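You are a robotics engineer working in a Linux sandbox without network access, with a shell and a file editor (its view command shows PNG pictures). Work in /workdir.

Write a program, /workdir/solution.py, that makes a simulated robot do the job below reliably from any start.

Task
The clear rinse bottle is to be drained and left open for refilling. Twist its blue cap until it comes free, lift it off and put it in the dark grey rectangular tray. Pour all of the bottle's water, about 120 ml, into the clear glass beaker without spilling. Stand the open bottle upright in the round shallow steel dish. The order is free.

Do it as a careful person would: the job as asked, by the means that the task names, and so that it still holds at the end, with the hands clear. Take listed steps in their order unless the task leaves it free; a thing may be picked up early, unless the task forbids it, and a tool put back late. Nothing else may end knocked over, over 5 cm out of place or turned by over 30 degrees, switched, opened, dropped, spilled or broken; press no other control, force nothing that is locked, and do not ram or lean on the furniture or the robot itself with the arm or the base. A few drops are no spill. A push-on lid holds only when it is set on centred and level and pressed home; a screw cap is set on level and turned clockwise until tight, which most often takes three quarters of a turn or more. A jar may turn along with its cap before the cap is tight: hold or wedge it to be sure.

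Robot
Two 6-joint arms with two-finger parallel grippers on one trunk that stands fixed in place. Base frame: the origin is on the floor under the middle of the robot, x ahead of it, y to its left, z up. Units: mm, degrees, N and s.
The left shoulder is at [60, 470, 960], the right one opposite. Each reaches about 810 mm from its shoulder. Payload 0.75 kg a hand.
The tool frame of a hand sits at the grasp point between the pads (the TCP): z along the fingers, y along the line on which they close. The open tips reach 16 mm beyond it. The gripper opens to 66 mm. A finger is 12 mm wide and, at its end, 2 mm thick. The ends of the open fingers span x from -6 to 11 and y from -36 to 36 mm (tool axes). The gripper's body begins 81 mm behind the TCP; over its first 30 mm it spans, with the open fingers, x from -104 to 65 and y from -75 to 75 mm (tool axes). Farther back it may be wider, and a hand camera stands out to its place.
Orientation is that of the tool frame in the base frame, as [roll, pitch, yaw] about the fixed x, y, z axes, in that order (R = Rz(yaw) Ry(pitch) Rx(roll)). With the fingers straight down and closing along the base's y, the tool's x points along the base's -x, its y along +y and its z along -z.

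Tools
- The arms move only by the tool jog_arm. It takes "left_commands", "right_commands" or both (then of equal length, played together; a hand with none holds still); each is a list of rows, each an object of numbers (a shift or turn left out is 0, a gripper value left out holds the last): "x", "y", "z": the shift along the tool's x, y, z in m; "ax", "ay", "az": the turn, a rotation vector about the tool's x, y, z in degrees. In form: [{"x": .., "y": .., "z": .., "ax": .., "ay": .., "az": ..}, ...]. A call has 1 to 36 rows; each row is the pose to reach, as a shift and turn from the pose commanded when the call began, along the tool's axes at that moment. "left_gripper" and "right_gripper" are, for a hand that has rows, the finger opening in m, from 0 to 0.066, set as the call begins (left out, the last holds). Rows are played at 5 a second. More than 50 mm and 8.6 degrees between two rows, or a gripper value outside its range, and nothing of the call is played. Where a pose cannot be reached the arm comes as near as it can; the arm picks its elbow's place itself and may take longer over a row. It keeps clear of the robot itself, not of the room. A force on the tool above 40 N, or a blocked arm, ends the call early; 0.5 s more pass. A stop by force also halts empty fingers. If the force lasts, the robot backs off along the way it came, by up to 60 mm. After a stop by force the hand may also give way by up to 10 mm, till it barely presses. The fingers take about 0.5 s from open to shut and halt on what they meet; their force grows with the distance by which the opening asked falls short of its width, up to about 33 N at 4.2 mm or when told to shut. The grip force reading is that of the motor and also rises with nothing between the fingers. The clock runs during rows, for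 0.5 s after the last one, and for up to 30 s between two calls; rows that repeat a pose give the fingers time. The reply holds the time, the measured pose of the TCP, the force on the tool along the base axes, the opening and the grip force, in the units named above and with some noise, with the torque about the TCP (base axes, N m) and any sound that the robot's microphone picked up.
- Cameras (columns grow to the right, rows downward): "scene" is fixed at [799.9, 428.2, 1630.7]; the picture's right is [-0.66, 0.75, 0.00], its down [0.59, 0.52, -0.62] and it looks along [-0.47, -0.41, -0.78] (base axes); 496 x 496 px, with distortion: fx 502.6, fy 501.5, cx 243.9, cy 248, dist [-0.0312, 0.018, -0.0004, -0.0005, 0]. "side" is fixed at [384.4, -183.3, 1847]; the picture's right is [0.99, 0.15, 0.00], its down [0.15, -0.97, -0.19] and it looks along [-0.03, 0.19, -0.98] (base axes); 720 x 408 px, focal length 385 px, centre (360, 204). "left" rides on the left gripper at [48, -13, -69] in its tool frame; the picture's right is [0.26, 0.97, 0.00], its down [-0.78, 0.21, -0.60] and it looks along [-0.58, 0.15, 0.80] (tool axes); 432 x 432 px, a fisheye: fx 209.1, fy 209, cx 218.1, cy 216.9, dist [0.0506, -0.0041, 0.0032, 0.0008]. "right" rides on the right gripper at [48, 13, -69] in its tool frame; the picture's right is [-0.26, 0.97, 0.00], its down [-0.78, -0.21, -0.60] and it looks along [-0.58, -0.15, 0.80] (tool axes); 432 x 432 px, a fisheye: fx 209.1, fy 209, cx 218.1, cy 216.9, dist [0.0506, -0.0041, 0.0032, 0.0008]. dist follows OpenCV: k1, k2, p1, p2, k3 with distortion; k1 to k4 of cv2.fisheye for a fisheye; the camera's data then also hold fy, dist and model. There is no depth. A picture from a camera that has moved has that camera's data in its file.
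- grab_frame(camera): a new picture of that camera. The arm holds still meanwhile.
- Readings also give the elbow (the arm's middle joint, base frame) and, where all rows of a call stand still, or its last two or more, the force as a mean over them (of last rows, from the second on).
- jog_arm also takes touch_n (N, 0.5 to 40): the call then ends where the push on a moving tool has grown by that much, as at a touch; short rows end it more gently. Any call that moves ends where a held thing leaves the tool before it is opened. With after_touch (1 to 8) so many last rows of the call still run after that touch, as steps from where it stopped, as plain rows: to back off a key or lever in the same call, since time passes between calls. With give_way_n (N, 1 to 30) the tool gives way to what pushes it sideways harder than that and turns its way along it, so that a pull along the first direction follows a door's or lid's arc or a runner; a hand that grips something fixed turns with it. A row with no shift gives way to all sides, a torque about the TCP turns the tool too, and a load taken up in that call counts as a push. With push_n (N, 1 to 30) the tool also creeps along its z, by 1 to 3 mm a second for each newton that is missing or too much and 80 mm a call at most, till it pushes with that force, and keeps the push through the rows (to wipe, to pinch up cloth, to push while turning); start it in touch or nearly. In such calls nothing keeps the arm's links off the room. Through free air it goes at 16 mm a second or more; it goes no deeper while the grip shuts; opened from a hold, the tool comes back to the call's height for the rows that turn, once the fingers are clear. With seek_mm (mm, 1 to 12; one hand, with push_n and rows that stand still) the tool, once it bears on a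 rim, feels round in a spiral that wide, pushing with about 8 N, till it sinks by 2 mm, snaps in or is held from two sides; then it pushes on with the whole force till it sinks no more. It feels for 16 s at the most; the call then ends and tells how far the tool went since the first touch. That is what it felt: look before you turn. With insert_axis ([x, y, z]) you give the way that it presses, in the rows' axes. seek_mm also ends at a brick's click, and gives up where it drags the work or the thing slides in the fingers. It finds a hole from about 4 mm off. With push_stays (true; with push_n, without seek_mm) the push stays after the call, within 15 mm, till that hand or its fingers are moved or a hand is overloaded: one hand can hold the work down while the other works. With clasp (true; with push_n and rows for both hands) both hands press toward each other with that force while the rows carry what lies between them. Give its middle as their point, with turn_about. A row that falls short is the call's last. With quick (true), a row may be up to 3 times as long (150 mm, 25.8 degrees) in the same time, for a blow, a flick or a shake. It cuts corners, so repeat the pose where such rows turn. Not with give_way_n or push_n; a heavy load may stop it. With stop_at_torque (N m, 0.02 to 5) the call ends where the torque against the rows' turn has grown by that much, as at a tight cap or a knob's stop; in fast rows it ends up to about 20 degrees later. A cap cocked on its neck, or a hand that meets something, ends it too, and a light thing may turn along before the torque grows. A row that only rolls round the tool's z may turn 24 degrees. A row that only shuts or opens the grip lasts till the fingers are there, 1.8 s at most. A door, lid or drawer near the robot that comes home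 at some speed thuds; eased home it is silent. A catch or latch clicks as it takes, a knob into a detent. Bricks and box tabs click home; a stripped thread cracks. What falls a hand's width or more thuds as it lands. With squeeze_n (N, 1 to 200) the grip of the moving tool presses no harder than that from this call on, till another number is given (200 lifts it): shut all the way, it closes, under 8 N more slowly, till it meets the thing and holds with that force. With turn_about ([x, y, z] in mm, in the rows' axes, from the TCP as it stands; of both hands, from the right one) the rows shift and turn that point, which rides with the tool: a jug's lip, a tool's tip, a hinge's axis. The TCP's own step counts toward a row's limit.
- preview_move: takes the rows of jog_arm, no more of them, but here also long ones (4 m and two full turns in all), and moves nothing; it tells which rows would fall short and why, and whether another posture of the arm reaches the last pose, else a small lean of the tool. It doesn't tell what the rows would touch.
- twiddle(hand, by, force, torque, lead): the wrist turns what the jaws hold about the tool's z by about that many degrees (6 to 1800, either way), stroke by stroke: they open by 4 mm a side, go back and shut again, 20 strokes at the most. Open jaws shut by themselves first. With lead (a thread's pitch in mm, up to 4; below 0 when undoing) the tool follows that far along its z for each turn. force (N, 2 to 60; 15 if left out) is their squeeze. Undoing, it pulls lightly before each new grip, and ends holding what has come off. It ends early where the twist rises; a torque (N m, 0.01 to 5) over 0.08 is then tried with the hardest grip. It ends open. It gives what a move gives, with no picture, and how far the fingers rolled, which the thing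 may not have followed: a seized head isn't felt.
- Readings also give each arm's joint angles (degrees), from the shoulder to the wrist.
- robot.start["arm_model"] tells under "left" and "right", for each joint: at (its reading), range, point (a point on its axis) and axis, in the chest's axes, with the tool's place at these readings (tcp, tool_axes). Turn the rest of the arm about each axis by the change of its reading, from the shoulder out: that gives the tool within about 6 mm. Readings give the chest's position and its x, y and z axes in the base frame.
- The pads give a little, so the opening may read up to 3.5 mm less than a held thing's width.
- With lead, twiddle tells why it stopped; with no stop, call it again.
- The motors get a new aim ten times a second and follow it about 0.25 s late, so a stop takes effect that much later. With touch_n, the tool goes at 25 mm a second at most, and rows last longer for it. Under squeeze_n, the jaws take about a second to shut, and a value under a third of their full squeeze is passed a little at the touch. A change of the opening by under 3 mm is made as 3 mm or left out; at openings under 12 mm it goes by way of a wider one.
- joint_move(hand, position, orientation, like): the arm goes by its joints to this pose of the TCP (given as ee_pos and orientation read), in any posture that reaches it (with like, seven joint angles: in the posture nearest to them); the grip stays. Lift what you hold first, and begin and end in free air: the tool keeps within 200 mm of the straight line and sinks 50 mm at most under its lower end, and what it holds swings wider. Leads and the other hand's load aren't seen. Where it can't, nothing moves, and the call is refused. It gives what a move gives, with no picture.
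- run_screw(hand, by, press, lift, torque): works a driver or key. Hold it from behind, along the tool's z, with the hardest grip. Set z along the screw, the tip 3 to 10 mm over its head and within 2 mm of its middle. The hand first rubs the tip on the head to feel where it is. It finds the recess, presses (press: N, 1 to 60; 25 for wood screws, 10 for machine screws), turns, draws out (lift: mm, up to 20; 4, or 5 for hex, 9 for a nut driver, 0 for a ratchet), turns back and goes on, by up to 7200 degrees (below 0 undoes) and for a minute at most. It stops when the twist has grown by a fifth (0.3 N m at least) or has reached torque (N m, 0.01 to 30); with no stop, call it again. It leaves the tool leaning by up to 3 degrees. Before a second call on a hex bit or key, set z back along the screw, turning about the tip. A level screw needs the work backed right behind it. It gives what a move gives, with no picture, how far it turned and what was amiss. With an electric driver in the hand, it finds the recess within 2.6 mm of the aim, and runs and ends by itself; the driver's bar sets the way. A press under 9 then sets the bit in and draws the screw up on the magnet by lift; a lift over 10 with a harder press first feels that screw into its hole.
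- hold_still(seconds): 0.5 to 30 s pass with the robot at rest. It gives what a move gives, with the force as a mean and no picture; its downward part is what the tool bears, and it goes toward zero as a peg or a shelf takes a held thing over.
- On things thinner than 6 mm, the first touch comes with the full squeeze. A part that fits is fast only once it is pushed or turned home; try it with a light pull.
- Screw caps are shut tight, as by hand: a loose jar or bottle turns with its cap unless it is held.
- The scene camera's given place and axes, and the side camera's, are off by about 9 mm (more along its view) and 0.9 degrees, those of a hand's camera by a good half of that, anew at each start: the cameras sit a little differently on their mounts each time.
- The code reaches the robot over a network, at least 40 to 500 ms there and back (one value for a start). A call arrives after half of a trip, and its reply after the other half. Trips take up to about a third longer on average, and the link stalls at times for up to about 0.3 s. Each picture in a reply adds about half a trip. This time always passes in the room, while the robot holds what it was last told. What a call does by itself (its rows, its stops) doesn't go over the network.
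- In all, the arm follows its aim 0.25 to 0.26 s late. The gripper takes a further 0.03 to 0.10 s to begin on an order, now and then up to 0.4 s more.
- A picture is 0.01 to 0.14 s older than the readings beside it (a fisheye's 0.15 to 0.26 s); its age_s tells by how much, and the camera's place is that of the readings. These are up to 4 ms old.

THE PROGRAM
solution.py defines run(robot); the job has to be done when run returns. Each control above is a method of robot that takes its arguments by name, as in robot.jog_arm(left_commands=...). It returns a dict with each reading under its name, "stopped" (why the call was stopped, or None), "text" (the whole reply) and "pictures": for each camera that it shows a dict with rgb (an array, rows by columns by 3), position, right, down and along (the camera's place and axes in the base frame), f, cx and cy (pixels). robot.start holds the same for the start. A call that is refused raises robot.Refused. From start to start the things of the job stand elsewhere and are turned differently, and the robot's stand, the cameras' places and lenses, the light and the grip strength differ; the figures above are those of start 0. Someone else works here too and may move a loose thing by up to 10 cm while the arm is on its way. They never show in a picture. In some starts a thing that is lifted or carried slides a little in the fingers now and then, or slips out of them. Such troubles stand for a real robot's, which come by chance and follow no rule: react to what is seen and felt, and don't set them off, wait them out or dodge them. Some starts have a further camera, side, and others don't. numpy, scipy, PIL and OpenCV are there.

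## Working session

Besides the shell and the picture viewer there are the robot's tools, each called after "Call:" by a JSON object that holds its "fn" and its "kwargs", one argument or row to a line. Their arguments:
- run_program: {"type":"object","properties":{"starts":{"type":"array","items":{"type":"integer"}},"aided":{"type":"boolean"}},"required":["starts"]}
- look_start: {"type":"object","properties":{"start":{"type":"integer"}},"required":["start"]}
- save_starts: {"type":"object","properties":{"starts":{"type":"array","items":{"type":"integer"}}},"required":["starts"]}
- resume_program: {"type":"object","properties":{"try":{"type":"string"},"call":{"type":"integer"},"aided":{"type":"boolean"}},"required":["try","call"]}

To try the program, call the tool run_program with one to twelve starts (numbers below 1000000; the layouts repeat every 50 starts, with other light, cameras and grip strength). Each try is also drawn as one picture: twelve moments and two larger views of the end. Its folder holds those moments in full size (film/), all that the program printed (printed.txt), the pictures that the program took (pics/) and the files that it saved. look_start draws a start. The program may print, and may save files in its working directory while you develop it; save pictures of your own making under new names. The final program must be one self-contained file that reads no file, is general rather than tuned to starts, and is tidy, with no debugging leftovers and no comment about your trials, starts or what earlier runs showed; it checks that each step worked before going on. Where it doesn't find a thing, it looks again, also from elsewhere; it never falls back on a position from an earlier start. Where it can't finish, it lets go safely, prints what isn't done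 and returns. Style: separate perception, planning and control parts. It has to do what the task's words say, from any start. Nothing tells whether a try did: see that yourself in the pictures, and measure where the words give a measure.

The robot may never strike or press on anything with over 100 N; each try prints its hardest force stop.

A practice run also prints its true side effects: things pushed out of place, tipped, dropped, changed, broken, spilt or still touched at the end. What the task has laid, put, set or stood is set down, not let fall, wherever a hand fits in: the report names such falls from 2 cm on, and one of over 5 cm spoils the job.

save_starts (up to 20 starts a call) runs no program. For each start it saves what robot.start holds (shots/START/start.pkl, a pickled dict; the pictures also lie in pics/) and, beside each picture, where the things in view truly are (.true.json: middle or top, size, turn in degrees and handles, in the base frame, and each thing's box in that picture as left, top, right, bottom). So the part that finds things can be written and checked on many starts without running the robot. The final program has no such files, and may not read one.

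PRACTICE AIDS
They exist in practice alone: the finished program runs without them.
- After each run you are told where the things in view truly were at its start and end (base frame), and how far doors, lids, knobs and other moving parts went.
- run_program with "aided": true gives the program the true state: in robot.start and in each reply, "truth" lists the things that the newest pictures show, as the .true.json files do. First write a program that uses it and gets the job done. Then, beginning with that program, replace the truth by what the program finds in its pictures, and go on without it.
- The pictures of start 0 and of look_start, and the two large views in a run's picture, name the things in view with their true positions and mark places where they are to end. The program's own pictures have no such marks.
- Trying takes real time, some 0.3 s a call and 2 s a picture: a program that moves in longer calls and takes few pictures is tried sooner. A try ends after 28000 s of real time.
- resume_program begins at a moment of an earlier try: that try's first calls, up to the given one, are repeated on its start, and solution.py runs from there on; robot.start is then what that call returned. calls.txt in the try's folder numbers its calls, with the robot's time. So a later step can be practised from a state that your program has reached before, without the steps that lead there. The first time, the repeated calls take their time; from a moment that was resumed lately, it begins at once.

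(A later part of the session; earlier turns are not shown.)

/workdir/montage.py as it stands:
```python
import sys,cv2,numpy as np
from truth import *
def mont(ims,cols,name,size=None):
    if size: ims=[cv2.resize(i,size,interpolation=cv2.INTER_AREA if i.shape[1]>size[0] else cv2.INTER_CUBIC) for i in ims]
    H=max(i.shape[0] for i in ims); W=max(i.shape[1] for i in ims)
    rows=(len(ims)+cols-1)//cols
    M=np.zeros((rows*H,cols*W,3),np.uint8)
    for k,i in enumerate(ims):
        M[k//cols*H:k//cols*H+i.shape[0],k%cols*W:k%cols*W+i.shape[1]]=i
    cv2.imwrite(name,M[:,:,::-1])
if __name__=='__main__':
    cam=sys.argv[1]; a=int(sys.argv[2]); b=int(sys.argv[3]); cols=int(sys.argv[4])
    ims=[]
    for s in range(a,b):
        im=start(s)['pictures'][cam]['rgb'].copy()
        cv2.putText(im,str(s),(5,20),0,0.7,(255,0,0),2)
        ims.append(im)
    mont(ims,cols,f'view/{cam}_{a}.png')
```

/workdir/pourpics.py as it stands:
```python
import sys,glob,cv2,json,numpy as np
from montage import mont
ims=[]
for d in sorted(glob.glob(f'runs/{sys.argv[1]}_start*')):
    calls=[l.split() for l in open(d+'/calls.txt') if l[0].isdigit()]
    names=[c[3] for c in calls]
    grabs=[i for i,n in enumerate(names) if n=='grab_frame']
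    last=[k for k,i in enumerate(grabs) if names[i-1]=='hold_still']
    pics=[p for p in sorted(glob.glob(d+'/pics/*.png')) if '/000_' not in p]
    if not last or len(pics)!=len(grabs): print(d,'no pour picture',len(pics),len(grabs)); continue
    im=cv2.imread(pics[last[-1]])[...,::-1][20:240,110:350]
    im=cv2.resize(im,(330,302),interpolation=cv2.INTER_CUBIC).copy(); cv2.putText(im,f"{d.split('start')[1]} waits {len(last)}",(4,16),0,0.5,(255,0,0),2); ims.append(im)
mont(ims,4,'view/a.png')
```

View /workdir/view/a.png

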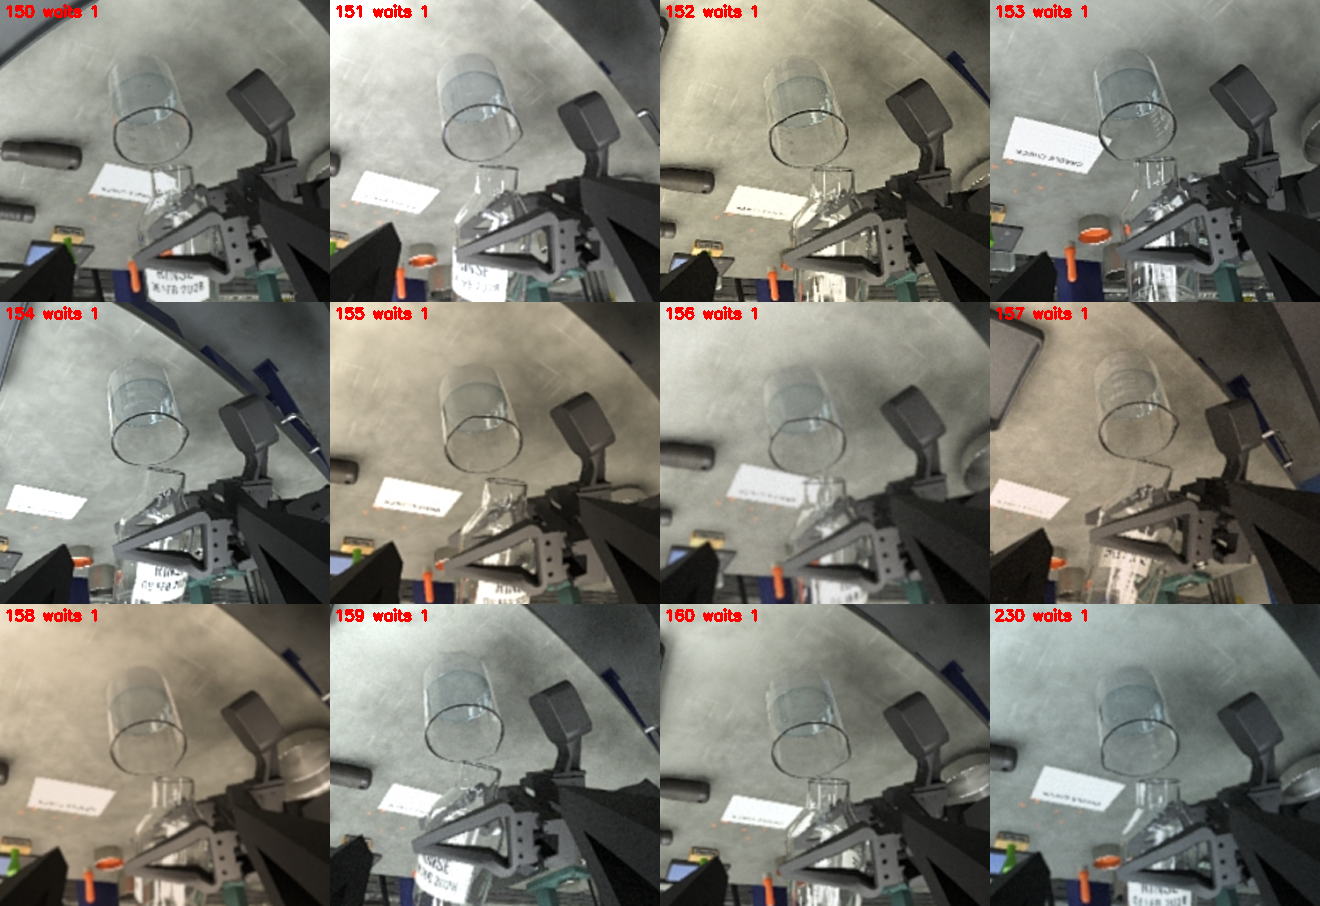

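View /workdir/view/b.png

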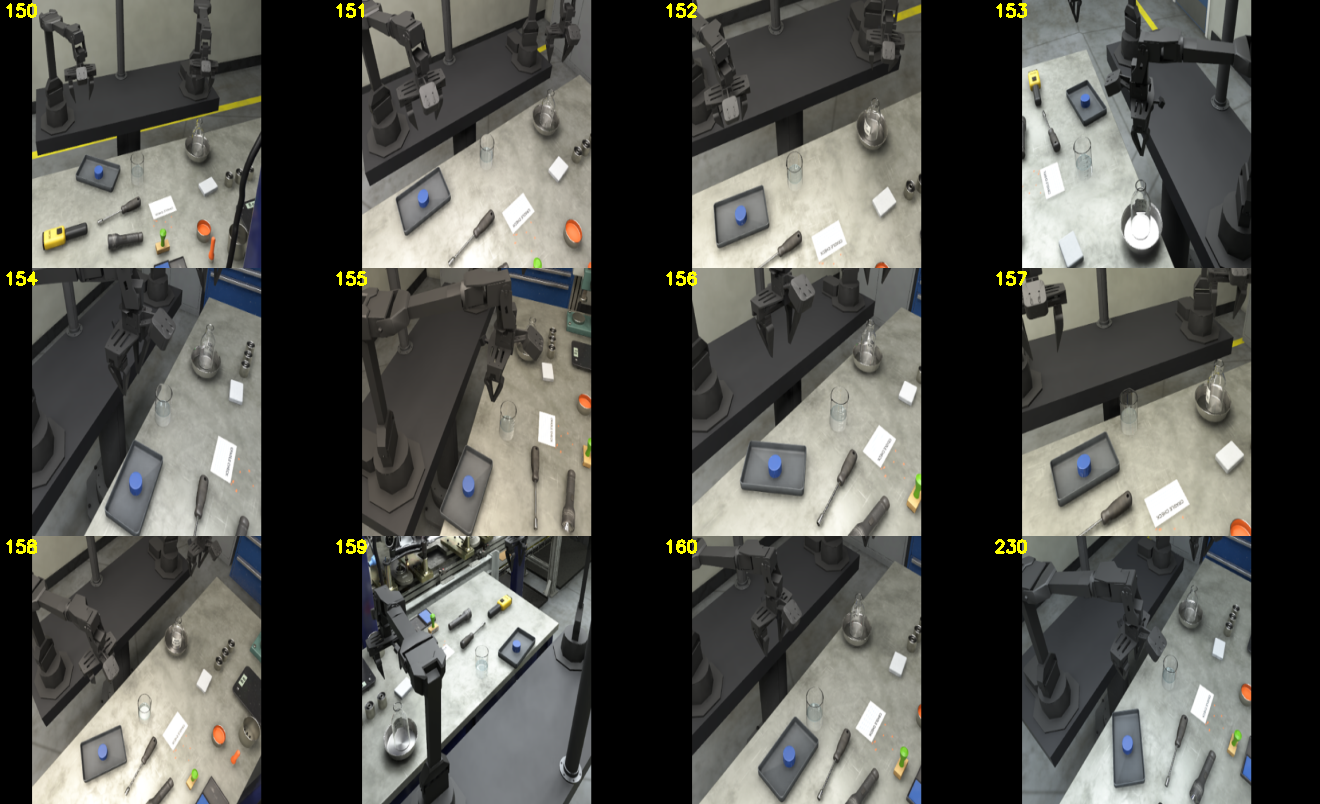

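Call:
{"fn": "run_program", "kwargs": {
  "starts": [161,162,163,164,165,166,167,168,169,170,171,172]
}}

```text
start 161: the program ran to its end; ended at 335 s after 146 calls; force stops 0; side effects: none; picture: runs/048_start161/film.png
truly, at the start (base frame, mm): lab bottle middle [316.0, 31.0, 848.0], turned -51.0 degrees; cap middle [316.0, 31.0, 909.0], turned -51.0 degrees; cap tray top [309.0, -367.0, 784.0], turned 123.0 degrees; lab beaker middle [395.0, -169.0, 827.0], turned -67.0 degrees; nut dish top [356.0, 246.0, 794.0], turned -94.0 degrees; steel parts dish middle [356.0, 246.0, 801.0], turned -94.0 degrees; cap tray middle [309.0, -367.0, 792.0], turned 123.0 degrees; nut driver middle [530.0, -300.0, 795.0], turned -82.0 degrees; felt wiping block middle [540.0, 190.0, 789.0], turned -80.0 degrees; index card middle [560.0, -80.0, 781.0], turned -87.0 degrees; suspension bush middle [550.0, 310.0, 800.0], turned -90.0 degrees
truly, at the end (base frame, mm): lab bottle middle [358.0, 240.0, 862.0], turned -48.0 degrees; cap middle [311.0, -365.0, 797.0], turned -55.0 degrees; cap tray top [309.0, -367.0, 784.0], turned 123.0 degrees; lab beaker middle [380.0, -134.0, 827.0], turned -69.0 degrees; nut dish top [356.0, 246.0, 794.0], turned -94.0 degrees; steel parts dish middle [356.0, 246.0, 801.0], turned -94.0 degrees; cap tray middle [309.0, -367.0, 792.0], turned 123.0 degrees; suspension bush middle [550.0, 310.0, 800.0], turned -90.0 degrees; felt wiping block middle [540.0, 190.0, 789.0], turned -80.0 degrees; nut driver middle [530.0, -300.0, 795.0], turned -82.0 degrees; suspension bush middle [550.0, 375.0, 800.0], turned -90.0 degrees; suspension bush middle [550.0, 440.0, 800.0], turned -90.0 degrees; left bench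 drawer middle [379.0, 300.0, 673.0], slid to 0.0 (shut 0.0, open 340.0); torch middle [660.0, -300.0, 802.0], turned -96.0 degrees; scan button middle [560.0, -595.0, 819.0], slid to -0.0 (shut 0.0, open 3.0); barcode scanner middle [560.0, -570.0, 798.0], turned -90.0 degrees
truly, parts that move: right bench drawer slides from 0 (shut) to 340 (open) mm: 0 at the start, 0 to 0 on the way, 0 at the end; press lever turns from 0 (shut) to 110 (open) degrees: -0 at the start, -0 to -0 on the way, -0 at the end; left bench drawer slides from 0 (shut) to 340 (open) mm: 0 at the start, 0 to 0 on the way, 0 at the end; parts scale tare button slides from 0 (shut) to 2 (open) mm: -0 at the start, -0 to -0 on the way, -0 at the end; press ram slides from 0 (shut) to 58 (open) mm: -0 at the start, -0 to -0 on the way, -0 at the end; scan button slides from 0 (shut) to 3 (open) mm: -0 at the start, -0 to -0 on the way, -0 at the end
Done: the cap is in the tray, the water in the beaker and the open bottle in the dish.

start 162: the program ran to its end; ended at 289 s after 127 calls; force stops 0; side effects: none; picture: runs/048_start162/film.png
truly, at the start (base frame, mm): lab bottle middle [373.0, 116.0, 848.0], turned 129.0 degrees; cap middle [373.0, 116.0, 909.0], turned 129.0 degrees; cap tray top [443.0, -282.0, 784.0], turned -89.0 degrees; lab beaker middle [355.0, -109.0, 827.0], turned -18.0 degrees; nut dish top [428.0, 374.0, 794.0], turned -135.0 degrees; cap tray middle [443.0, -282.0, 792.0], turned -89.0 degrees; steel parts dish middle [428.0, 374.0, 801.0], turned -135.0 degrees; index card middle [610.0, -30.0, 781.0], turned -87.0 degrees
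truly, at the end (base frame, mm): lab bottle middle [430.0, 376.0, 862.0], turned 138.0 degrees; cap middle [441.0, -282.0, 797.0], turned 135.0 degrees; cap tray top [443.0, -282.0, 784.0], turned -90.0 degrees; lab beaker middle [355.0, -109.0, 827.0], turned -18.0 degrees; nut dish top [428.0, 374.0, 794.0], turned -135.0 degrees; steel parts dish middle [428.0, 374.0, 801.0], turned -135.0 degrees; suspension bush middle [600.0, 360.0, 800.0], turned -90.0 degrees; suspension bush middle [600.0, 425.0, 800.0], turned -90.0 degrees; cap tray middle [443.0, -282.0, 792.0], turned -90.0 degrees; suspension bush middle [600.0, 490.0, 800.0], turned -90.0 degrees; felt wiping block middle [590.0, 240.0, 789.0], turned -80.0 degrees; nut driver middle [580.0, -250.0, 795.0], turned -82.0 degrees; left bench drawer middle [429.0, 350.0, 673.0], slid to 0.0 (shut 0.0, open 340.0); parts scale tare button middle [744.0, 355.0, 799.0], slid to -0.0 (shut 0.0, open 2.0); barcode scanner middle [610.0, -519.0, 798.0], turned -90.0 degrees; press lever middle [772.0, 605.0, 1139.0], turned to -0.0 degrees (shut 0.0, open 110.0)
truly, parts that move: right bench drawer slides from 0 (shut) to 340 (open) mm: 0 at the start, 0 to 0 on the way, 0 at the end; left bench drawer slides from 0 (shut) to 340 (open) mm: 0 at the start, 0 to 0 on the way, 0 at the end; scan button slides from 0 (shut) to 3 (open) mm: -0 at the start, -0 to -0 on the way, -0 at the end; parts scale tare button slides from 0 (shut) to 2 (open) mm: -0 at the start, -0 to -0 on the way, -0 at the end; press ram slides from 0 (shut) to 58 (open) mm: -0 at the start, -0 to -0 on the way, -0 at the end; press lever turns from 0 (shut) to 110 (open) degrees: -0 at the start, -0 to -0 on the way, -0 at the end
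Done: the cap is in the tray, the water in the beaker and the open bottle in the dish.

start 163: the program ran to its end; ended at 299 s after 129 calls; force stops 0; side effects: none; picture: runs/048_start163/film.png
truly, at the start (base frame, mm): lab bottle middle [382.0, 103.0, 848.0], turned -119.0 degrees; cap middle [382.0, 103.0, 909.0], turned -119.0 degrees; cap tray top [328.0, -382.0, 784.0], turned 88.0 degrees; lab beaker middle [395.0, -22.0, 827.0], turned -45.0 degrees; nut dish top [310.0, 270.0, 794.0], turned -100.0 degrees; steel parts dish middle [310.0, 270.0, 801.0], turned -100.0 degrees; index card middle [560.0, -30.0, 781.0], turned -87.0 degrees; felt wiping block middle [540.0, 240.0, 789.0], turned -80.0 degrees; nut driver middle [530.0, -250.0, 795.0], turned -82.0 degrees; cap tray middle [328.0, -382.0, 792.0], turned 88.0 degrees
truly, at the end (base frame, mm): lab bottle middle [305.0, 262.0, 862.0], turned -149.0 degrees; cap middle [329.0, -381.0, 797.0], turned -140.0 degrees; cap tray top [328.0, -382.0, 784.0], turned 88.0 degrees; lab beaker middle [395.0, -22.0, 827.0], turned -45.0 degrees; nut dish top [310.0, 270.0, 794.0], turned -100.0 degrees; steel parts dish middle [310.0, 270.0, 801.0], turned -100.0 degrees; cap tray middle [328.0, -382.0, 792.0], turned 88.0 degrees; nut driver middle [530.0, -250.0, 795.0], turned -82.0 degrees; felt wiping block middle [540.0, 240.0, 789.0], turned -80.0 degrees; suspension bush middle [550.0, 360.0, 800.0], turned -90.0 degrees; suspension bush middle [550.0, 425.0, 800.0], turned -90.0 degrees; scan button middle [560.0, -545.0, 819.0], slid to -0.0 (shut 0.0, open 3.0); left bench drawer middle [379.0, 350.0, 673.0], slid to 0.0 (shut 0.0, open 340.0); torch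 middle [660.0, -250.0, 802.0], turned -96.0 degrees; barcode scanner middle [560.0, -519.0, 798.0], turned -90.0 degrees; suspension bush middle [550.0, 490.0, 800.0], turned -90.0 degrees
truly, parts that move: right bench drawer slides from 0 (shut) to 340 (open) mm: 0 at the start, 0 to 0 on the way, 0 at the end; scan button slides from 0 (shut) to 3 (open) mm: -0 at the start, -0 to -0 on the way, -0 at the end; left bench drawer slides from 0 (shut) to 340 (open) mm: 0 at the start, 0 to 0 on the way, 0 at the end
Done: the cap is in the tray, the water in the beaker and the open bottle in the dish.

start 164: the program ran to its end; ended at 375 s after 154 calls; force stops 0; side effects: none; picture: runs/048_start164/film.png
truly, at the start (base frame, mm): lab bottle middle [513.0, 10.0, 848.0], turned 14.0 degrees; cap middle [513.0, 10.0, 909.0], turned 14.0 degrees; cap tray top [369.0, -324.0, 784.0], turned -121.0 degrees; lab beaker middle [426.0, -129.0, 827.0], turned 98.0 degrees; nut dish top [400.0, 331.0, 794.0], turned 70.0 degrees; steel parts dish middle [400.0, 331.0, 801.0], turned 70.0 degrees; cap tray middle [369.0, -324.0, 792.0], turned -121.0 degrees
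truly, at the end (base frame, mm): lab bottle middle [408.0, 322.0, 862.0], turned 26.0 degrees; cap middle [371.0, -323.0, 797.0], turned -5.0 degrees; cap tray top [369.0, -324.0, 784.0], turned -121.0 degrees; lab beaker middle [415.0, -106.0, 827.0], turned 97.0 degrees; nut dish top [400.0, 331.0, 794.0], turned 70.0 degrees; steel parts dish middle [400.0, 331.0, 801.0], turned 70.0 degrees; cap tray middle [369.0, -324.0, 792.0], turned -121.0 degrees; suspension bush middle [600.0, 360.0, 800.0], turned -90.0 degrees; suspension bush middle [600.0, 425.0, 800.0], turned -90.0 degrees; felt wiping block middle [590.0, 240.0, 789.0], turned -80.0 degrees; suspension bush middle [600.0, 490.0, 800.0], turned -90.0 degrees; nut driver middle [580.0, -250.0, 795.0], turned -82.0 degrees; left bench drawer middle [429.0, 350.0, 673.0], slid to 0.0 (shut 0.0, open 340.0); scan button middle [610.0, -545.0, 819.0], slid to -0.0 (shut 0.0, open 3.0); barcode scanner middle [610.0, -520.0, 798.0], turned -90.0 degrees; parts scale tare button middle [744.0, 355.0, 799.0], slid to -0.0 (shut 0.0, open 2.0)
truly, parts that move: scan button slides from 0 (shut) to 3 (open) mm: -0 at the start, -0 to -0 on the way, -0 at the end; right bench drawer slides from 0 (shut) to 340 (open) mm: 0 at the start, 0 to 0 on the way, 0 at the end; left bench drawer slides from 0 (shut) to 340 (open) mm: 0 at the start, 0 to 0 on the way, 0 at the end; parts scale tare button slides from 0 (shut) to 2 (open) mm: -0 at the start, -0 to -0 on the way, -0 at the end
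Done: the cap is in the tray, the water in the beaker and the open bottle in the dish.

start 165: the program ran to its end; ended at 298 s after 130 calls; force stops 0; side effects: none; picture: runs/048_start165/film.png
truly, at the start (base frame, mm): lab bottle middle [357.0, 102.0, 848.0], turned -81.0 degrees; cap middle [357.0, 102.0, 909.0], turned -81.0 degrees; cap tray top [390.0, -251.0, 784.0], turned -163.0 degrees; lab beaker middle [397.0, -46.0, 827.0], turned 127.0 degrees; nut dish top [388.0, 395.0, 794.0], turned 147.0 degrees; cap tray middle [390.0, -251.0, 792.0], turned -163.0 degrees; steel parts dish middle [388.0, 395.0, 801.0], turned 147.0 degrees; index card middle [610.0, -30.0, 781.0], turned -87.0 degrees; felt wiping block middle [590.0, 240.0, 789.0], turned -80.0 degrees
truly, at the end (base frame, mm): lab bottle middle [386.0, 393.0, 862.0], turned -82.0 degrees; cap middle [390.0, -250.0, 797.0], turned -75.0 degrees; cap tray top [390.0, -251.0, 784.0], turned -163.0 degrees; lab beaker middle [397.0, -46.0, 827.0], turned 127.0 degrees; nut dish top [388.0, 395.0, 794.0], turned 147.0 degrees; steel parts dish middle [388.0, 395.0, 801.0], turned 147.0 degrees; cap tray middle [390.0, -251.0, 792.0], turned -163.0 degrees; suspension bush middle [600.0, 425.0, 800.0], turned -90.0 degrees; suspension bush middle [600.0, 360.0, 800.0], turned -90.0 degrees; suspension bush middle [600.0, 490.0, 800.0], turned -90.0 degrees; nut driver middle [580.0, -250.0, 795.0], turned -82.0 degrees; felt wiping block middle [590.0, 240.0, 789.0], turned -80.0 degrees; left bench drawer middle [429.0, 350.0, 673.0], slid to 0.0 (shut 0.0, open 340.0); scan button middle [610.0, -545.0, 819.0], slid to -0.0 (shut 0.0, open 3.0);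 barcode scanner middle [610.0, -519.0, 798.0], turned -90.0 degrees; torch middle [710.0, -250.0, 802.0], turned -96.0 degrees
truly, parts that move: scan button slides from 0 (shut) to 3 (open) mm: -0 at the start, -0 to -0 on the way, -0 at the end; right bench drawer slides from 0 (shut) to 340 (open) mm: 0 at the start, 0 to 0 on the way, 0 at the end; left bench drawer slides from 0 (shut) to 340 (open) mm: 0 at the start, 0 to 0 on the way, 0 at the end; parts scale tare button slides from 0 (shut) to 2 (open) mm: -0 at the start, -0 to -0 on the way, -0 at the end
Done: the cap is in the tray, the water in the beaker and the open bottle in the dish.

start 166: the program ran to its end; ended at 281 s after 126 calls; force stops 0; side effects: none; picture: runs/048_start166/film.png
truly, at the start (base frame, mm): lab bottle middle [507.0, -30.0, 848.0], turned -75.0 degrees; cap middle [507.0, -30.0, 909.0], turned -75.0 degrees; cap tray top [366.0, -304.0, 784.0], turned -165.0 degrees; lab beaker middle [346.0, -114.0, 827.0], turned -38.0 degrees; nut dish top [426.0, 241.0, 794.0], turned -170.0 degrees; steel parts dish middle [426.0, 241.0, 801.0], turned -170.0 degrees; cap tray middle [366.0, -304.0, 792.0], turned -165.0 degrees; felt wiping block middle [590.0, 190.0, 789.0], turned -80.0 degrees
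truly, at the end (base frame, mm): lab bottle middle [434.0, 234.0, 862.0], turned -53.0 degrees; cap middle [362.0, -296.0, 797.0], turned -78.0 degrees; cap tray top [366.0, -304.0, 784.0], turned -165.0 degrees; lab beaker middle [346.0, -114.0, 827.0], turned -38.0 degrees; nut dish top [426.0, 241.0, 794.0], turned -170.0 degrees; steel parts dish middle [426.0, 241.0, 801.0], turned -170.0 degrees; cap tray middle [366.0, -304.0, 792.0], turned -165.0 degrees; suspension bush middle [600.0, 310.0, 800.0], turned -90.0 degrees; felt wiping block middle [590.0, 190.0, 789.0], turned -80.0 degrees; suspension bush middle [600.0, 375.0, 800.0], turned -90.0 degrees; nut driver middle [580.0, -300.0, 795.0], turned -82.0 degrees; suspension bush middle [600.0, 440.0, 800.0], turned -90.0 degrees; left bench drawer middle [429.0, 300.0, 673.0], slid to 0.0 (shut 0.0, open 340.0); right bench drawer middle [429.0, -300.0, 673.0], slid to 0.0 (shut 0.0, open 340.0); torch middle [710.0, -300.0, 802.0], turned -96.0 degrees
truly, parts that move: right bench drawer slides from 0 (shut) to 340 (open) mm: 0 at the start, 0 to 0 on the way, 0 at the end; scan button slides from 0 (shut) to 3 (open) mm: -0 at the start, -0 to -0 on the way, -0 at the end; left bench drawer slides from 0 (shut) to 340 (open) mm: 0 at the start, 0 to 0 on the way, 0 at the end; parts scale tare button slides from 0 (shut) to 2 (open) mm: -0 at the start, -0 to -0 on the way, -0 at the end
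Done: the cap is in the tray, the water in the beaker and the open bottle in the dish.

start 167: the program ran to its end; ended at 361 s after 151 calls; force stops 0; side effects: none; picture: runs/048_start167/film.png
truly, at the start (base frame, mm): lab bottle middle [401.0, -4.0, 848.0], turned 136.0 degrees; cap middle [401.0, -4.0, 909.0], turned 136.0 degrees; cap tray top [441.0, -413.0, 784.0], turned 23.0 degrees; lab beaker middle [533.0, -54.0, 827.0], turned 156.0 degrees; nut dish top [393.0, 324.0, 794.0], turned -27.0 degrees; steel parts dish middle [393.0, 324.0, 801.0], turned -27.0 degrees; cap tray middle [441.0, -413.0, 792.0], turned 23.0 degrees; nut driver middle [630.0, -250.0, 795.0], turned -82.0 degrees
truly, at the end (base frame, mm): lab bottle middle [399.0, 318.0, 862.0], turned 141.0 degrees; cap middle [444.0, -412.0, 797.0], turned 113.0 degrees; cap tray top [441.0, -413.0, 784.0], turned 23.0 degrees; lab beaker middle [516.0, -33.0, 827.0], turned 159.0 degrees; nut dish top [393.0, 324.0, 794.0], turned -27.0 degrees; steel parts dish middle [393.0, 324.0, 801.0], turned -27.0 degrees; cap tray middle [441.0, -413.0, 792.0], turned 23.0 degrees; suspension bush middle [650.0, 360.0, 800.0], turned -90.0 degrees; felt wiping block middle [640.0, 240.0, 789.0], turned -80.0 degrees; suspension bush middle [650.0, 425.0, 800.0], turned -90.0 degrees; nut driver middle [630.0, -250.0, 795.0], turned -82.0 degrees; left bench drawer middle [479.0, 350.0, 673.0], slid to 0.0 (shut 0.0, open 340.0); suspension bush middle [650.0, 490.0, 800.0], turned -90.0 degrees; scan button middle [660.0, -545.0, 819.0], slid to -0.0 (shut 0.0, open 3.0); right bench drawer middle [479.0, -250.0, 673.0], slid to 0.0 (shut 0.0, open 340.0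); barcode scanner middle [660.0, -520.0, 798.0], turned -90.0 degrees
truly, parts that move: right bench drawer slides from 0 (shut) to 340 (open) mm: 0 at the start, 0 to 0 on the way, 0 at the end; scan button slides from 0 (shut) to 3 (open) mm: -0 at the start, -0 to -0 on the way, -0 at the end; left bench drawer slides from 0 (shut) to 340 (open) mm: 0 at the start, 0 to 0 on the way, 0 at the end
Done: the cap is in the tray, the water in the beaker and the open bottle in the dish.

start 168: the program ran to its end; ended at 332 s after 151 calls; force stops 0; side effects: none; picture: runs/048_start168/film.png
truly, at the start (base frame, mm): lab bottle middle [418.0, -39.0, 848.0], turned 136.0 degrees; cap middle [418.0, -39.0, 909.0], turned 136.0 degrees; cap tray top [468.0, -445.0, 784.0], turned -111.0 degrees; lab beaker middle [407.0, -163.0, 827.0], turned 52.0 degrees; nut dish top [389.0, 114.0, 794.0], turned 92.0 degrees; steel parts dish middle [389.0, 114.0, 801.0], turned 92.0 degrees
truly, at the end (base frame, mm): lab bottle middle [389.0, 123.0, 862.0], turned 144.0 degrees; cap middle [469.0, -445.0, 797.0], turned 110.0 degrees; cap tray top [468.0, -445.0, 784.0], turned -111.0 degrees; lab beaker middle [389.0, -129.0, 827.0], turned 56.0 degrees; nut dish top [389.0, 114.0, 794.0], turned 92.0 degrees; steel parts dish middle [389.0, 114.0, 801.0], turned 92.0 degrees; cap tray middle [468.0, -445.0, 792.0], turned -111.0 degrees; nut driver middle [630.0, -300.0, 795.0], turned -82.0 degrees; felt wiping block middle [640.0, 190.0, 789.0], turned -80.0 degrees; suspension bush middle [650.0, 310.0, 800.0], turned -90.0 degrees; left bench drawer middle [479.0, 300.0, 673.0], slid to 0.0 (shut 0.0, open 340.0); right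 bench drawer middle [479.0, -300.0, 673.0], slid to 0.0 (shut 0.0, open 340.0); suspension bush middle [650.0, 375.0, 800.0], turned -90.0 degrees
truly, parts that move: right bench drawer slides from 0 (shut) to 340 (open) mm: 0 at the start, 0 to 0 on the way, 0 at the end; left bench drawer slides from 0 (shut) to 340 (open) mm: 0 at the start, 0 to 0 on the way, 0 at the end; scan button slides from 0 (shut) to 3 (open) mm: -0 at the start, -0 to -0 on the way, -0 at the end
Done: the cap is in the tray, the water in the beaker and the open bottle in the dish.

start 169: the program ran to its end; ended at 320 s after 122 calls; force stops 0; side effects: none; picture: runs/048_start169/film.png
truly, at the start (base frame, mm): lab bottle middle [392.0, 138.0, 848.0], turned -62.0 degrees; cap middle [392.0, 138.0, 909.0], turned -62.0 degrees; cap tray top [391.0, -351.0, 784.0], turned -20.0 degrees; lab beaker middle [505.0, -9.0, 827.0], turned 179.0 degrees; nut dish top [366.0, 329.0, 794.0], turned 95.0 degrees; steel parts dish middle [366.0, 329.0, 801.0], turned 95.0 degrees; felt wiping block middle [590.0, 240.0, 789.0], turned -80.0 degrees; suspension bush middle [600.0, 360.0, 800.0], turned -90.0 degrees; cap tray middle [391.0, -351.0, 792.0], turned -20.0 degrees; suspension bush middle [600.0, 425.0, 800.0], turned -90.0 degrees; left bench drawer middle [429.0, 350.0, 673.0], slid to 0.0 (shut 0.0, open 340.0); index card middle [610.0, -30.0, 781.0], turned -87.0 degrees; nut driver middle [580.0, -250.0, 795.0], turned -82.0 degrees
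truly, at the end (base frame, mm): lab bottle middle [369.0, 322.0, 862.0], turned -77.0 degrees; cap middle [391.0, -350.0, 797.0], turned -85.0 degrees; cap tray top [391.0, -351.0, 784.0], turned -20.0 degrees; lab beaker middle [505.0, -9.0, 827.0], turned 179.0 degrees; nut dish top [366.0, 329.0, 794.0], turned 96.0 degrees; steel parts dish middle [366.0, 329.0, 801.0], turned 96.0 degrees; cap tray middle [391.0, -351.0, 792.0], turned -20.0 degrees; suspension bush middle [600.0, 360.0, 800.0], turned -90.0 degrees; nut driver middle [580.0, -250.0, 795.0], turned -82.0 degrees; felt wiping block middle [590.0, 240.0, 789.0], turned -80.0 degrees; suspension bush middle [600.0, 425.0, 800.0], turned -90.0 degrees; suspension bush middle [600.0, 490.0, 800.0], turned -90.0 degrees; left bench drawer middle [429.0, 350.0, 673.0], slid to 0.0 (shut 0.0, open 340.0); scan button middle [610.0, -545.0, 819.0], slid to -0.0 (shut 0.0, open 3.0); barcode scanner middle [610.0, -520.0, 798.0], turned -90.0 degrees; torch middle [710.0, -250.0, 802.0], turned -96.0 degrees
truly, parts that move: left bench drawer slides from 0 (shut) to 340 (open) mm: 0 at the start, 0 to 0 on the way, 0 at the end; scan button slides from 0 (shut) to 3 (open) mm: -0 at the start, -0 to -0 on the way, -0 at the end; right bench drawer slides from 0 (shut) to 340 (open) mm: 0 at the start, 0 to 0 on the way, 0 at the end; parts scale tare button slides from 0 (shut) to 2 (open) mm: -0 at the start, -0 to -0 on the way, -0 at the end
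Done: the cap is in the tray, the water in the beaker and the open bottle in the dish.

start 170: the program ran to its end; ended at 226 s after 117 calls; force stops 0; side effects: water jug tipped; water jug was dropped, not set down; picture: runs/048_start170/film.png
truly, at the start (base frame, mm): lab bottle middle [435.0, 129.0, 848.0], turned -166.0 degrees; cap middle [435.0, 129.0, 909.0], turned -166.0 degrees; cap tray top [376.0, -315.0, 784.0], turned -82.0 degrees; lab beaker middle [445.0, -4.0, 827.0], turned 17.0 degrees; nut dish top [354.0, 326.0, 794.0], turned 88.0 degrees; steel parts dish middle [354.0, 326.0, 801.0], turned 88.0 degrees; cap tray middle [376.0, -315.0, 792.0], turned -82.0 degrees
truly, at the end (base frame, mm): lab bottle middle [571.0, 50.0, 815.0], turned 115.0 degrees; cap middle [626.0, 75.0, 815.0], turned 115.0 degrees; cap tray top [376.0, -315.0, 784.0], turned -82.0 degrees; lab beaker middle [445.0, -4.0, 827.0], turned 17.0 degrees; nut dish top [354.0, 326.0, 794.0], turned 88.0 degrees; steel parts dish middle [354.0, 326.0, 801.0], turned 88.0 degrees; cap tray middle [376.0, -315.0, 792.0], turned -82.0 degrees; suspension bush middle [600.0, 360.0, 800.0], turned -90.0 degrees; felt wiping block middle [591.0, 240.0, 789.0], turned -80.0 degrees; nut driver middle [580.0, -250.0, 795.0], turned -82.0 degrees; suspension bush middle [600.0, 425.0, 800.0], turned -90.0 degrees; scan button middle [610.0, -545.0, 819.0], slid to -0.0 (shut 0.0, open 3.0); left bench drawer middle [429.0, 350.0, 673.0], slid to 0.0 (shut 0.0, open 340.0); barcode scanner middle [610.0, -520.0, 798.0], turned -90.0 degrees; right bench drawer middle [429.0, -250.0, 673.0], slid to 0.0 (shut 0.0, open 340.0); torch middle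 [710.0, -250.0, 802.0], turned -96.0 degrees
truly, parts that move: scan button slides from 0 (shut) to 3 (open) mm: -0 at the start, -0 to -0 on the way, -0 at the end; right bench drawer slides from 0 (shut) to 340 (open) mm: 0 at the start, 0 to 0 on the way, 0 at the end; left bench drawer slides from 0 (shut) to 340 (open) mm: 0 at the start, 0 to 0 on the way, 0 at the end; parts scale tare button slides from 0 (shut) to 2 (open) mm: -0 at the start, -0 to -0 on the way, -0 at the end
take_bottle: the left arm was stopped in row 13 (left hand): the held thing left the tool
take_bottle: the left arm cannot reach [450. 120. 910.] from above
take_bottle: the left arm cannot reach [450. 120. 910.] from above
take_bottle: the left arm cannot reach [450. 120. 910.] from above
take_bottle: the left arm cannot reach [450. 120. 910.] from above
take_bottle: the left arm cannot reach [450. 120. 910.] from above
take_bottle: the left arm cannot reach [450. 120. 910.] from above
Not done: put the cap in the tray; pour all the water into the beaker; stand the open bottle in the dish

start 171: the program ran to its end; ended at 379 s after 170 calls; force stops 0; side effects: none; picture: runs/048_start171/film.png
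truly, at the start (base frame, mm): lab bottle middle [431.0, 61.0, 848.0], turned 107.0 degrees; cap middle [431.0, 61.0, 909.0], turned 107.0 degrees; cap tray top [355.0, -370.0, 784.0], turned -104.0 degrees; lab beaker middle [448.0, -75.0, 827.0], turned 135.0 degrees; nut dish top [428.0, 342.0, 794.0], turned 178.0 degrees; steel parts dish middle [428.0, 342.0, 801.0], turned 178.0 degrees; felt wiping block middle [590.0, 240.0, 789.0], turned -80.0 degrees; cap tray middle [355.0, -370.0, 792.0], turned -104.0 degrees; suspension bush middle [600.0, 360.0, 800.0], turned -90.0 degrees; nut driver middle [580.0, -250.0, 795.0], turned -82.0 degrees
truly, at the end (base frame, mm): lab bottle middle [433.0, 340.0, 862.0], turned 140.0 degrees; cap middle [355.0, -368.0, 797.0], turned 93.0 degrees; cap tray top [355.0, -370.0, 784.0], turned -104.0 degrees; lab beaker middle [448.0, -75.0, 827.0], turned 135.0 degrees; nut dish top [428.0, 342.0, 794.0], turned 178.0 degrees; steel parts dish middle [428.0, 342.0, 801.0], turned 178.0 degrees; suspension bush middle [600.0, 360.0, 800.0], turned -90.0 degrees; cap tray middle [355.0, -370.0, 792.0], turned -104.0 degrees; suspension bush middle [600.0, 425.0, 800.0], turned -90.0 degrees; felt wiping block middle [590.0, 240.0, 789.0], turned -80.0 degrees; suspension bush middle [600.0, 490.0, 800.0], turned -90.0 degrees; nut driver middle [580.0, -250.0, 795.0], turned -82.0 degrees; left bench drawer middle [429.0, 350.0, 673.0], slid to 0.0 (shut 0.0, open 340.0); scan button middle [610.0, -545.0, 819.0], slid to -0.0 (shut 0.0, open 3.0); barcode scanner middle [610.0, -520.0, 798.0], turned -90.0 degrees; torch middle [710.0, -250.0, 802.0], turned -96.0 degrees
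truly, parts that move: scan button slides from 0 (shut) to 3 (open) mm: -0 at the start, -0 to -0 on the way, -0 at the end; right bench drawer slides from 0 (shut) to 340 (open) mm: 0 at the start, 0 to 0 on the way, 0 at the end; left bench drawer slides from 0 (shut) to 340 (open) mm: 0 at the start, 0 to 0 on the way, 0 at the end; parts scale tare button slides from 0 (shut) to 2 (open) mm: -0 at the start, -0 to -0 on the way, -0 at the end; press lever turns from 0 (shut) to 110 (open) degrees: -0 at the start, -0 to -0 on the way, -0 at the end
unscrew: the bottle has slid too deep into the hand
Done: the cap is in the tray, the water in the beaker and the open bottle in the dish.

start 172: the program ran to its end; ended at 358 s after 140 calls; force stops 0; side effects: none; picture: runs/048_start172/film.png
truly, at the start (base frame, mm): lab bottle middle [527.0, 49.0, 848.0], turned 4.0 degrees; cap middle [527.0, 49.0, 909.0], turned 4.0 degrees; cap tray top [431.0, -202.0, 784.0], turned 154.0 degrees; lab beaker middle [515.0, -38.0, 827.0], turned -90.0 degrees; nut dish top [518.0, 458.0, 794.0], turned 79.0 degrees; cap tray middle [431.0, -202.0, 792.0], turned 154.0 degrees
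truly, at the end (base frame, mm): lab bottle middle [525.0, 459.0, 862.0], turned 98.0 degrees; cap middle [434.0, -200.0, 797.0], turned 43.0 degrees; cap tray top [431.0, -202.0, 784.0], turned 154.0 degrees; lab beaker middle [515.0, -38.0, 827.0], turned -90.0 degrees; nut dish top [518.0, 458.0, 794.0], turned 79.0 degrees; steel parts dish middle [518.0, 458.0, 801.0], turned 79.0 degrees; suspension bush middle [650.0, 475.0, 800.0], turned -90.0 degrees; suspension bush middle [650.0, 410.0, 800.0], turned -90.0 degrees; suspension bush middle [650.0, 540.0, 800.0], turned -90.0 degrees; cap tray middle [431.0, -202.0, 792.0], turned 154.0 degrees; felt wiping block middle [640.0, 290.0, 789.0], turned -80.0 degrees; left bench drawer middle [479.0, 400.0, 673.0], slid to 0.0 (shut 0.0, open 340.0); press lever middle [822.0, 655.0, 1139.0], turned to -0.0 degrees (shut 0.0, open 110.0); nut driver middle [630.0, -200.0, 795.0], turned -82.0 degrees; parts scale tare button middle [794.0, 405.0, 799.0], slid to -0.0 (shut 0.0, open 2.0); press ram middle [810.0, 700.0, 985.0], slid to -0.0 (shut 0.0, open 58.0)
truly, parts that move: scan button slides from 0 (shut) to 3 (open) mm: -0 at the start, -0 to -0 on the way, -0 at the end; right bench drawer slides from 0 (shut) to 340 (open) mm: 0 at the start, 0 to 0 on the way, 0 at the end; left bench drawer slides from 0 (shut) to 340 (open) mm: 0 at the start, 0 to 0 on the way, 0 at the end; parts scale tare button slides from 0 (shut) to 2 (open) mm: -0 at the start, -0 to -0 on the way, -0 at the end; press ram slides from 0 (shut) to 58 (open) mm: -0 at the start, -0 to -0 on the way, -0 at the end; press lever turns from 0 (shut) to 110 (open) degrees: -0 at the start, -0 to -0 on the way, -0 at the end
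Done: the cap is in the tray, the water in the beaker and the open bottle in the dish.
```

```bash
cd /workdir && md5sum solution.py old/final_v4.py && wc -l solution.py src/* && ls && python3 pourpics.py 048
```

```text
89557deb2b700f0b6e54af6fe8bf9a08  solution.py
89557deb2b700f0b6e54af6fe8bf9a08  old/final_v4.py
  1752 solution.py
    24 src/00_head.py
   122 src/10_geom.py
   136 src/20_view.py
   274 src/30_shapes.py
   181 src/35_map.py
   202 src/40_plan.py
   268 src/50_arm.py
    58 src/55_scout.py
   487 src/60_job.py
  3504 total
__pycache__
conf_test.py
crops.py
dev
ed.py
fing.pkl
fing.py
fing_edges.txt
geo.py
lg.sh
lib.py
mk.sh
mock.py
montage.py
obs.pkl
obs2.pkl
old
ov.py
pics
pourpics.py
pourplan.py
runs
set.pkl
shots
show.py
shw.py
sm.sh
solution.py
src
start0
t_ba.py
t_cal.py
t_cal2.py
t_cal3.py
t_cap.py
t_crop.py
t_dbg.py
t_dish.py
t_edge.py
t_eval.py
t_gap.py
t_lag.py
t_lag2.py
t_lie.py
t_mask.py
t_mouth.py
t_near.py
t_obs.py
t_plan.py
t_pour.py
t_pourgap.py
t_rail.py
t_sag.py
t_scene.py
t_set.py
t_show.py
t_tray.py
t_tray2.py
t_yaw.py
truth.py
view
z.py
z2.py
runs/048_start170 no pour picture 21 21
```

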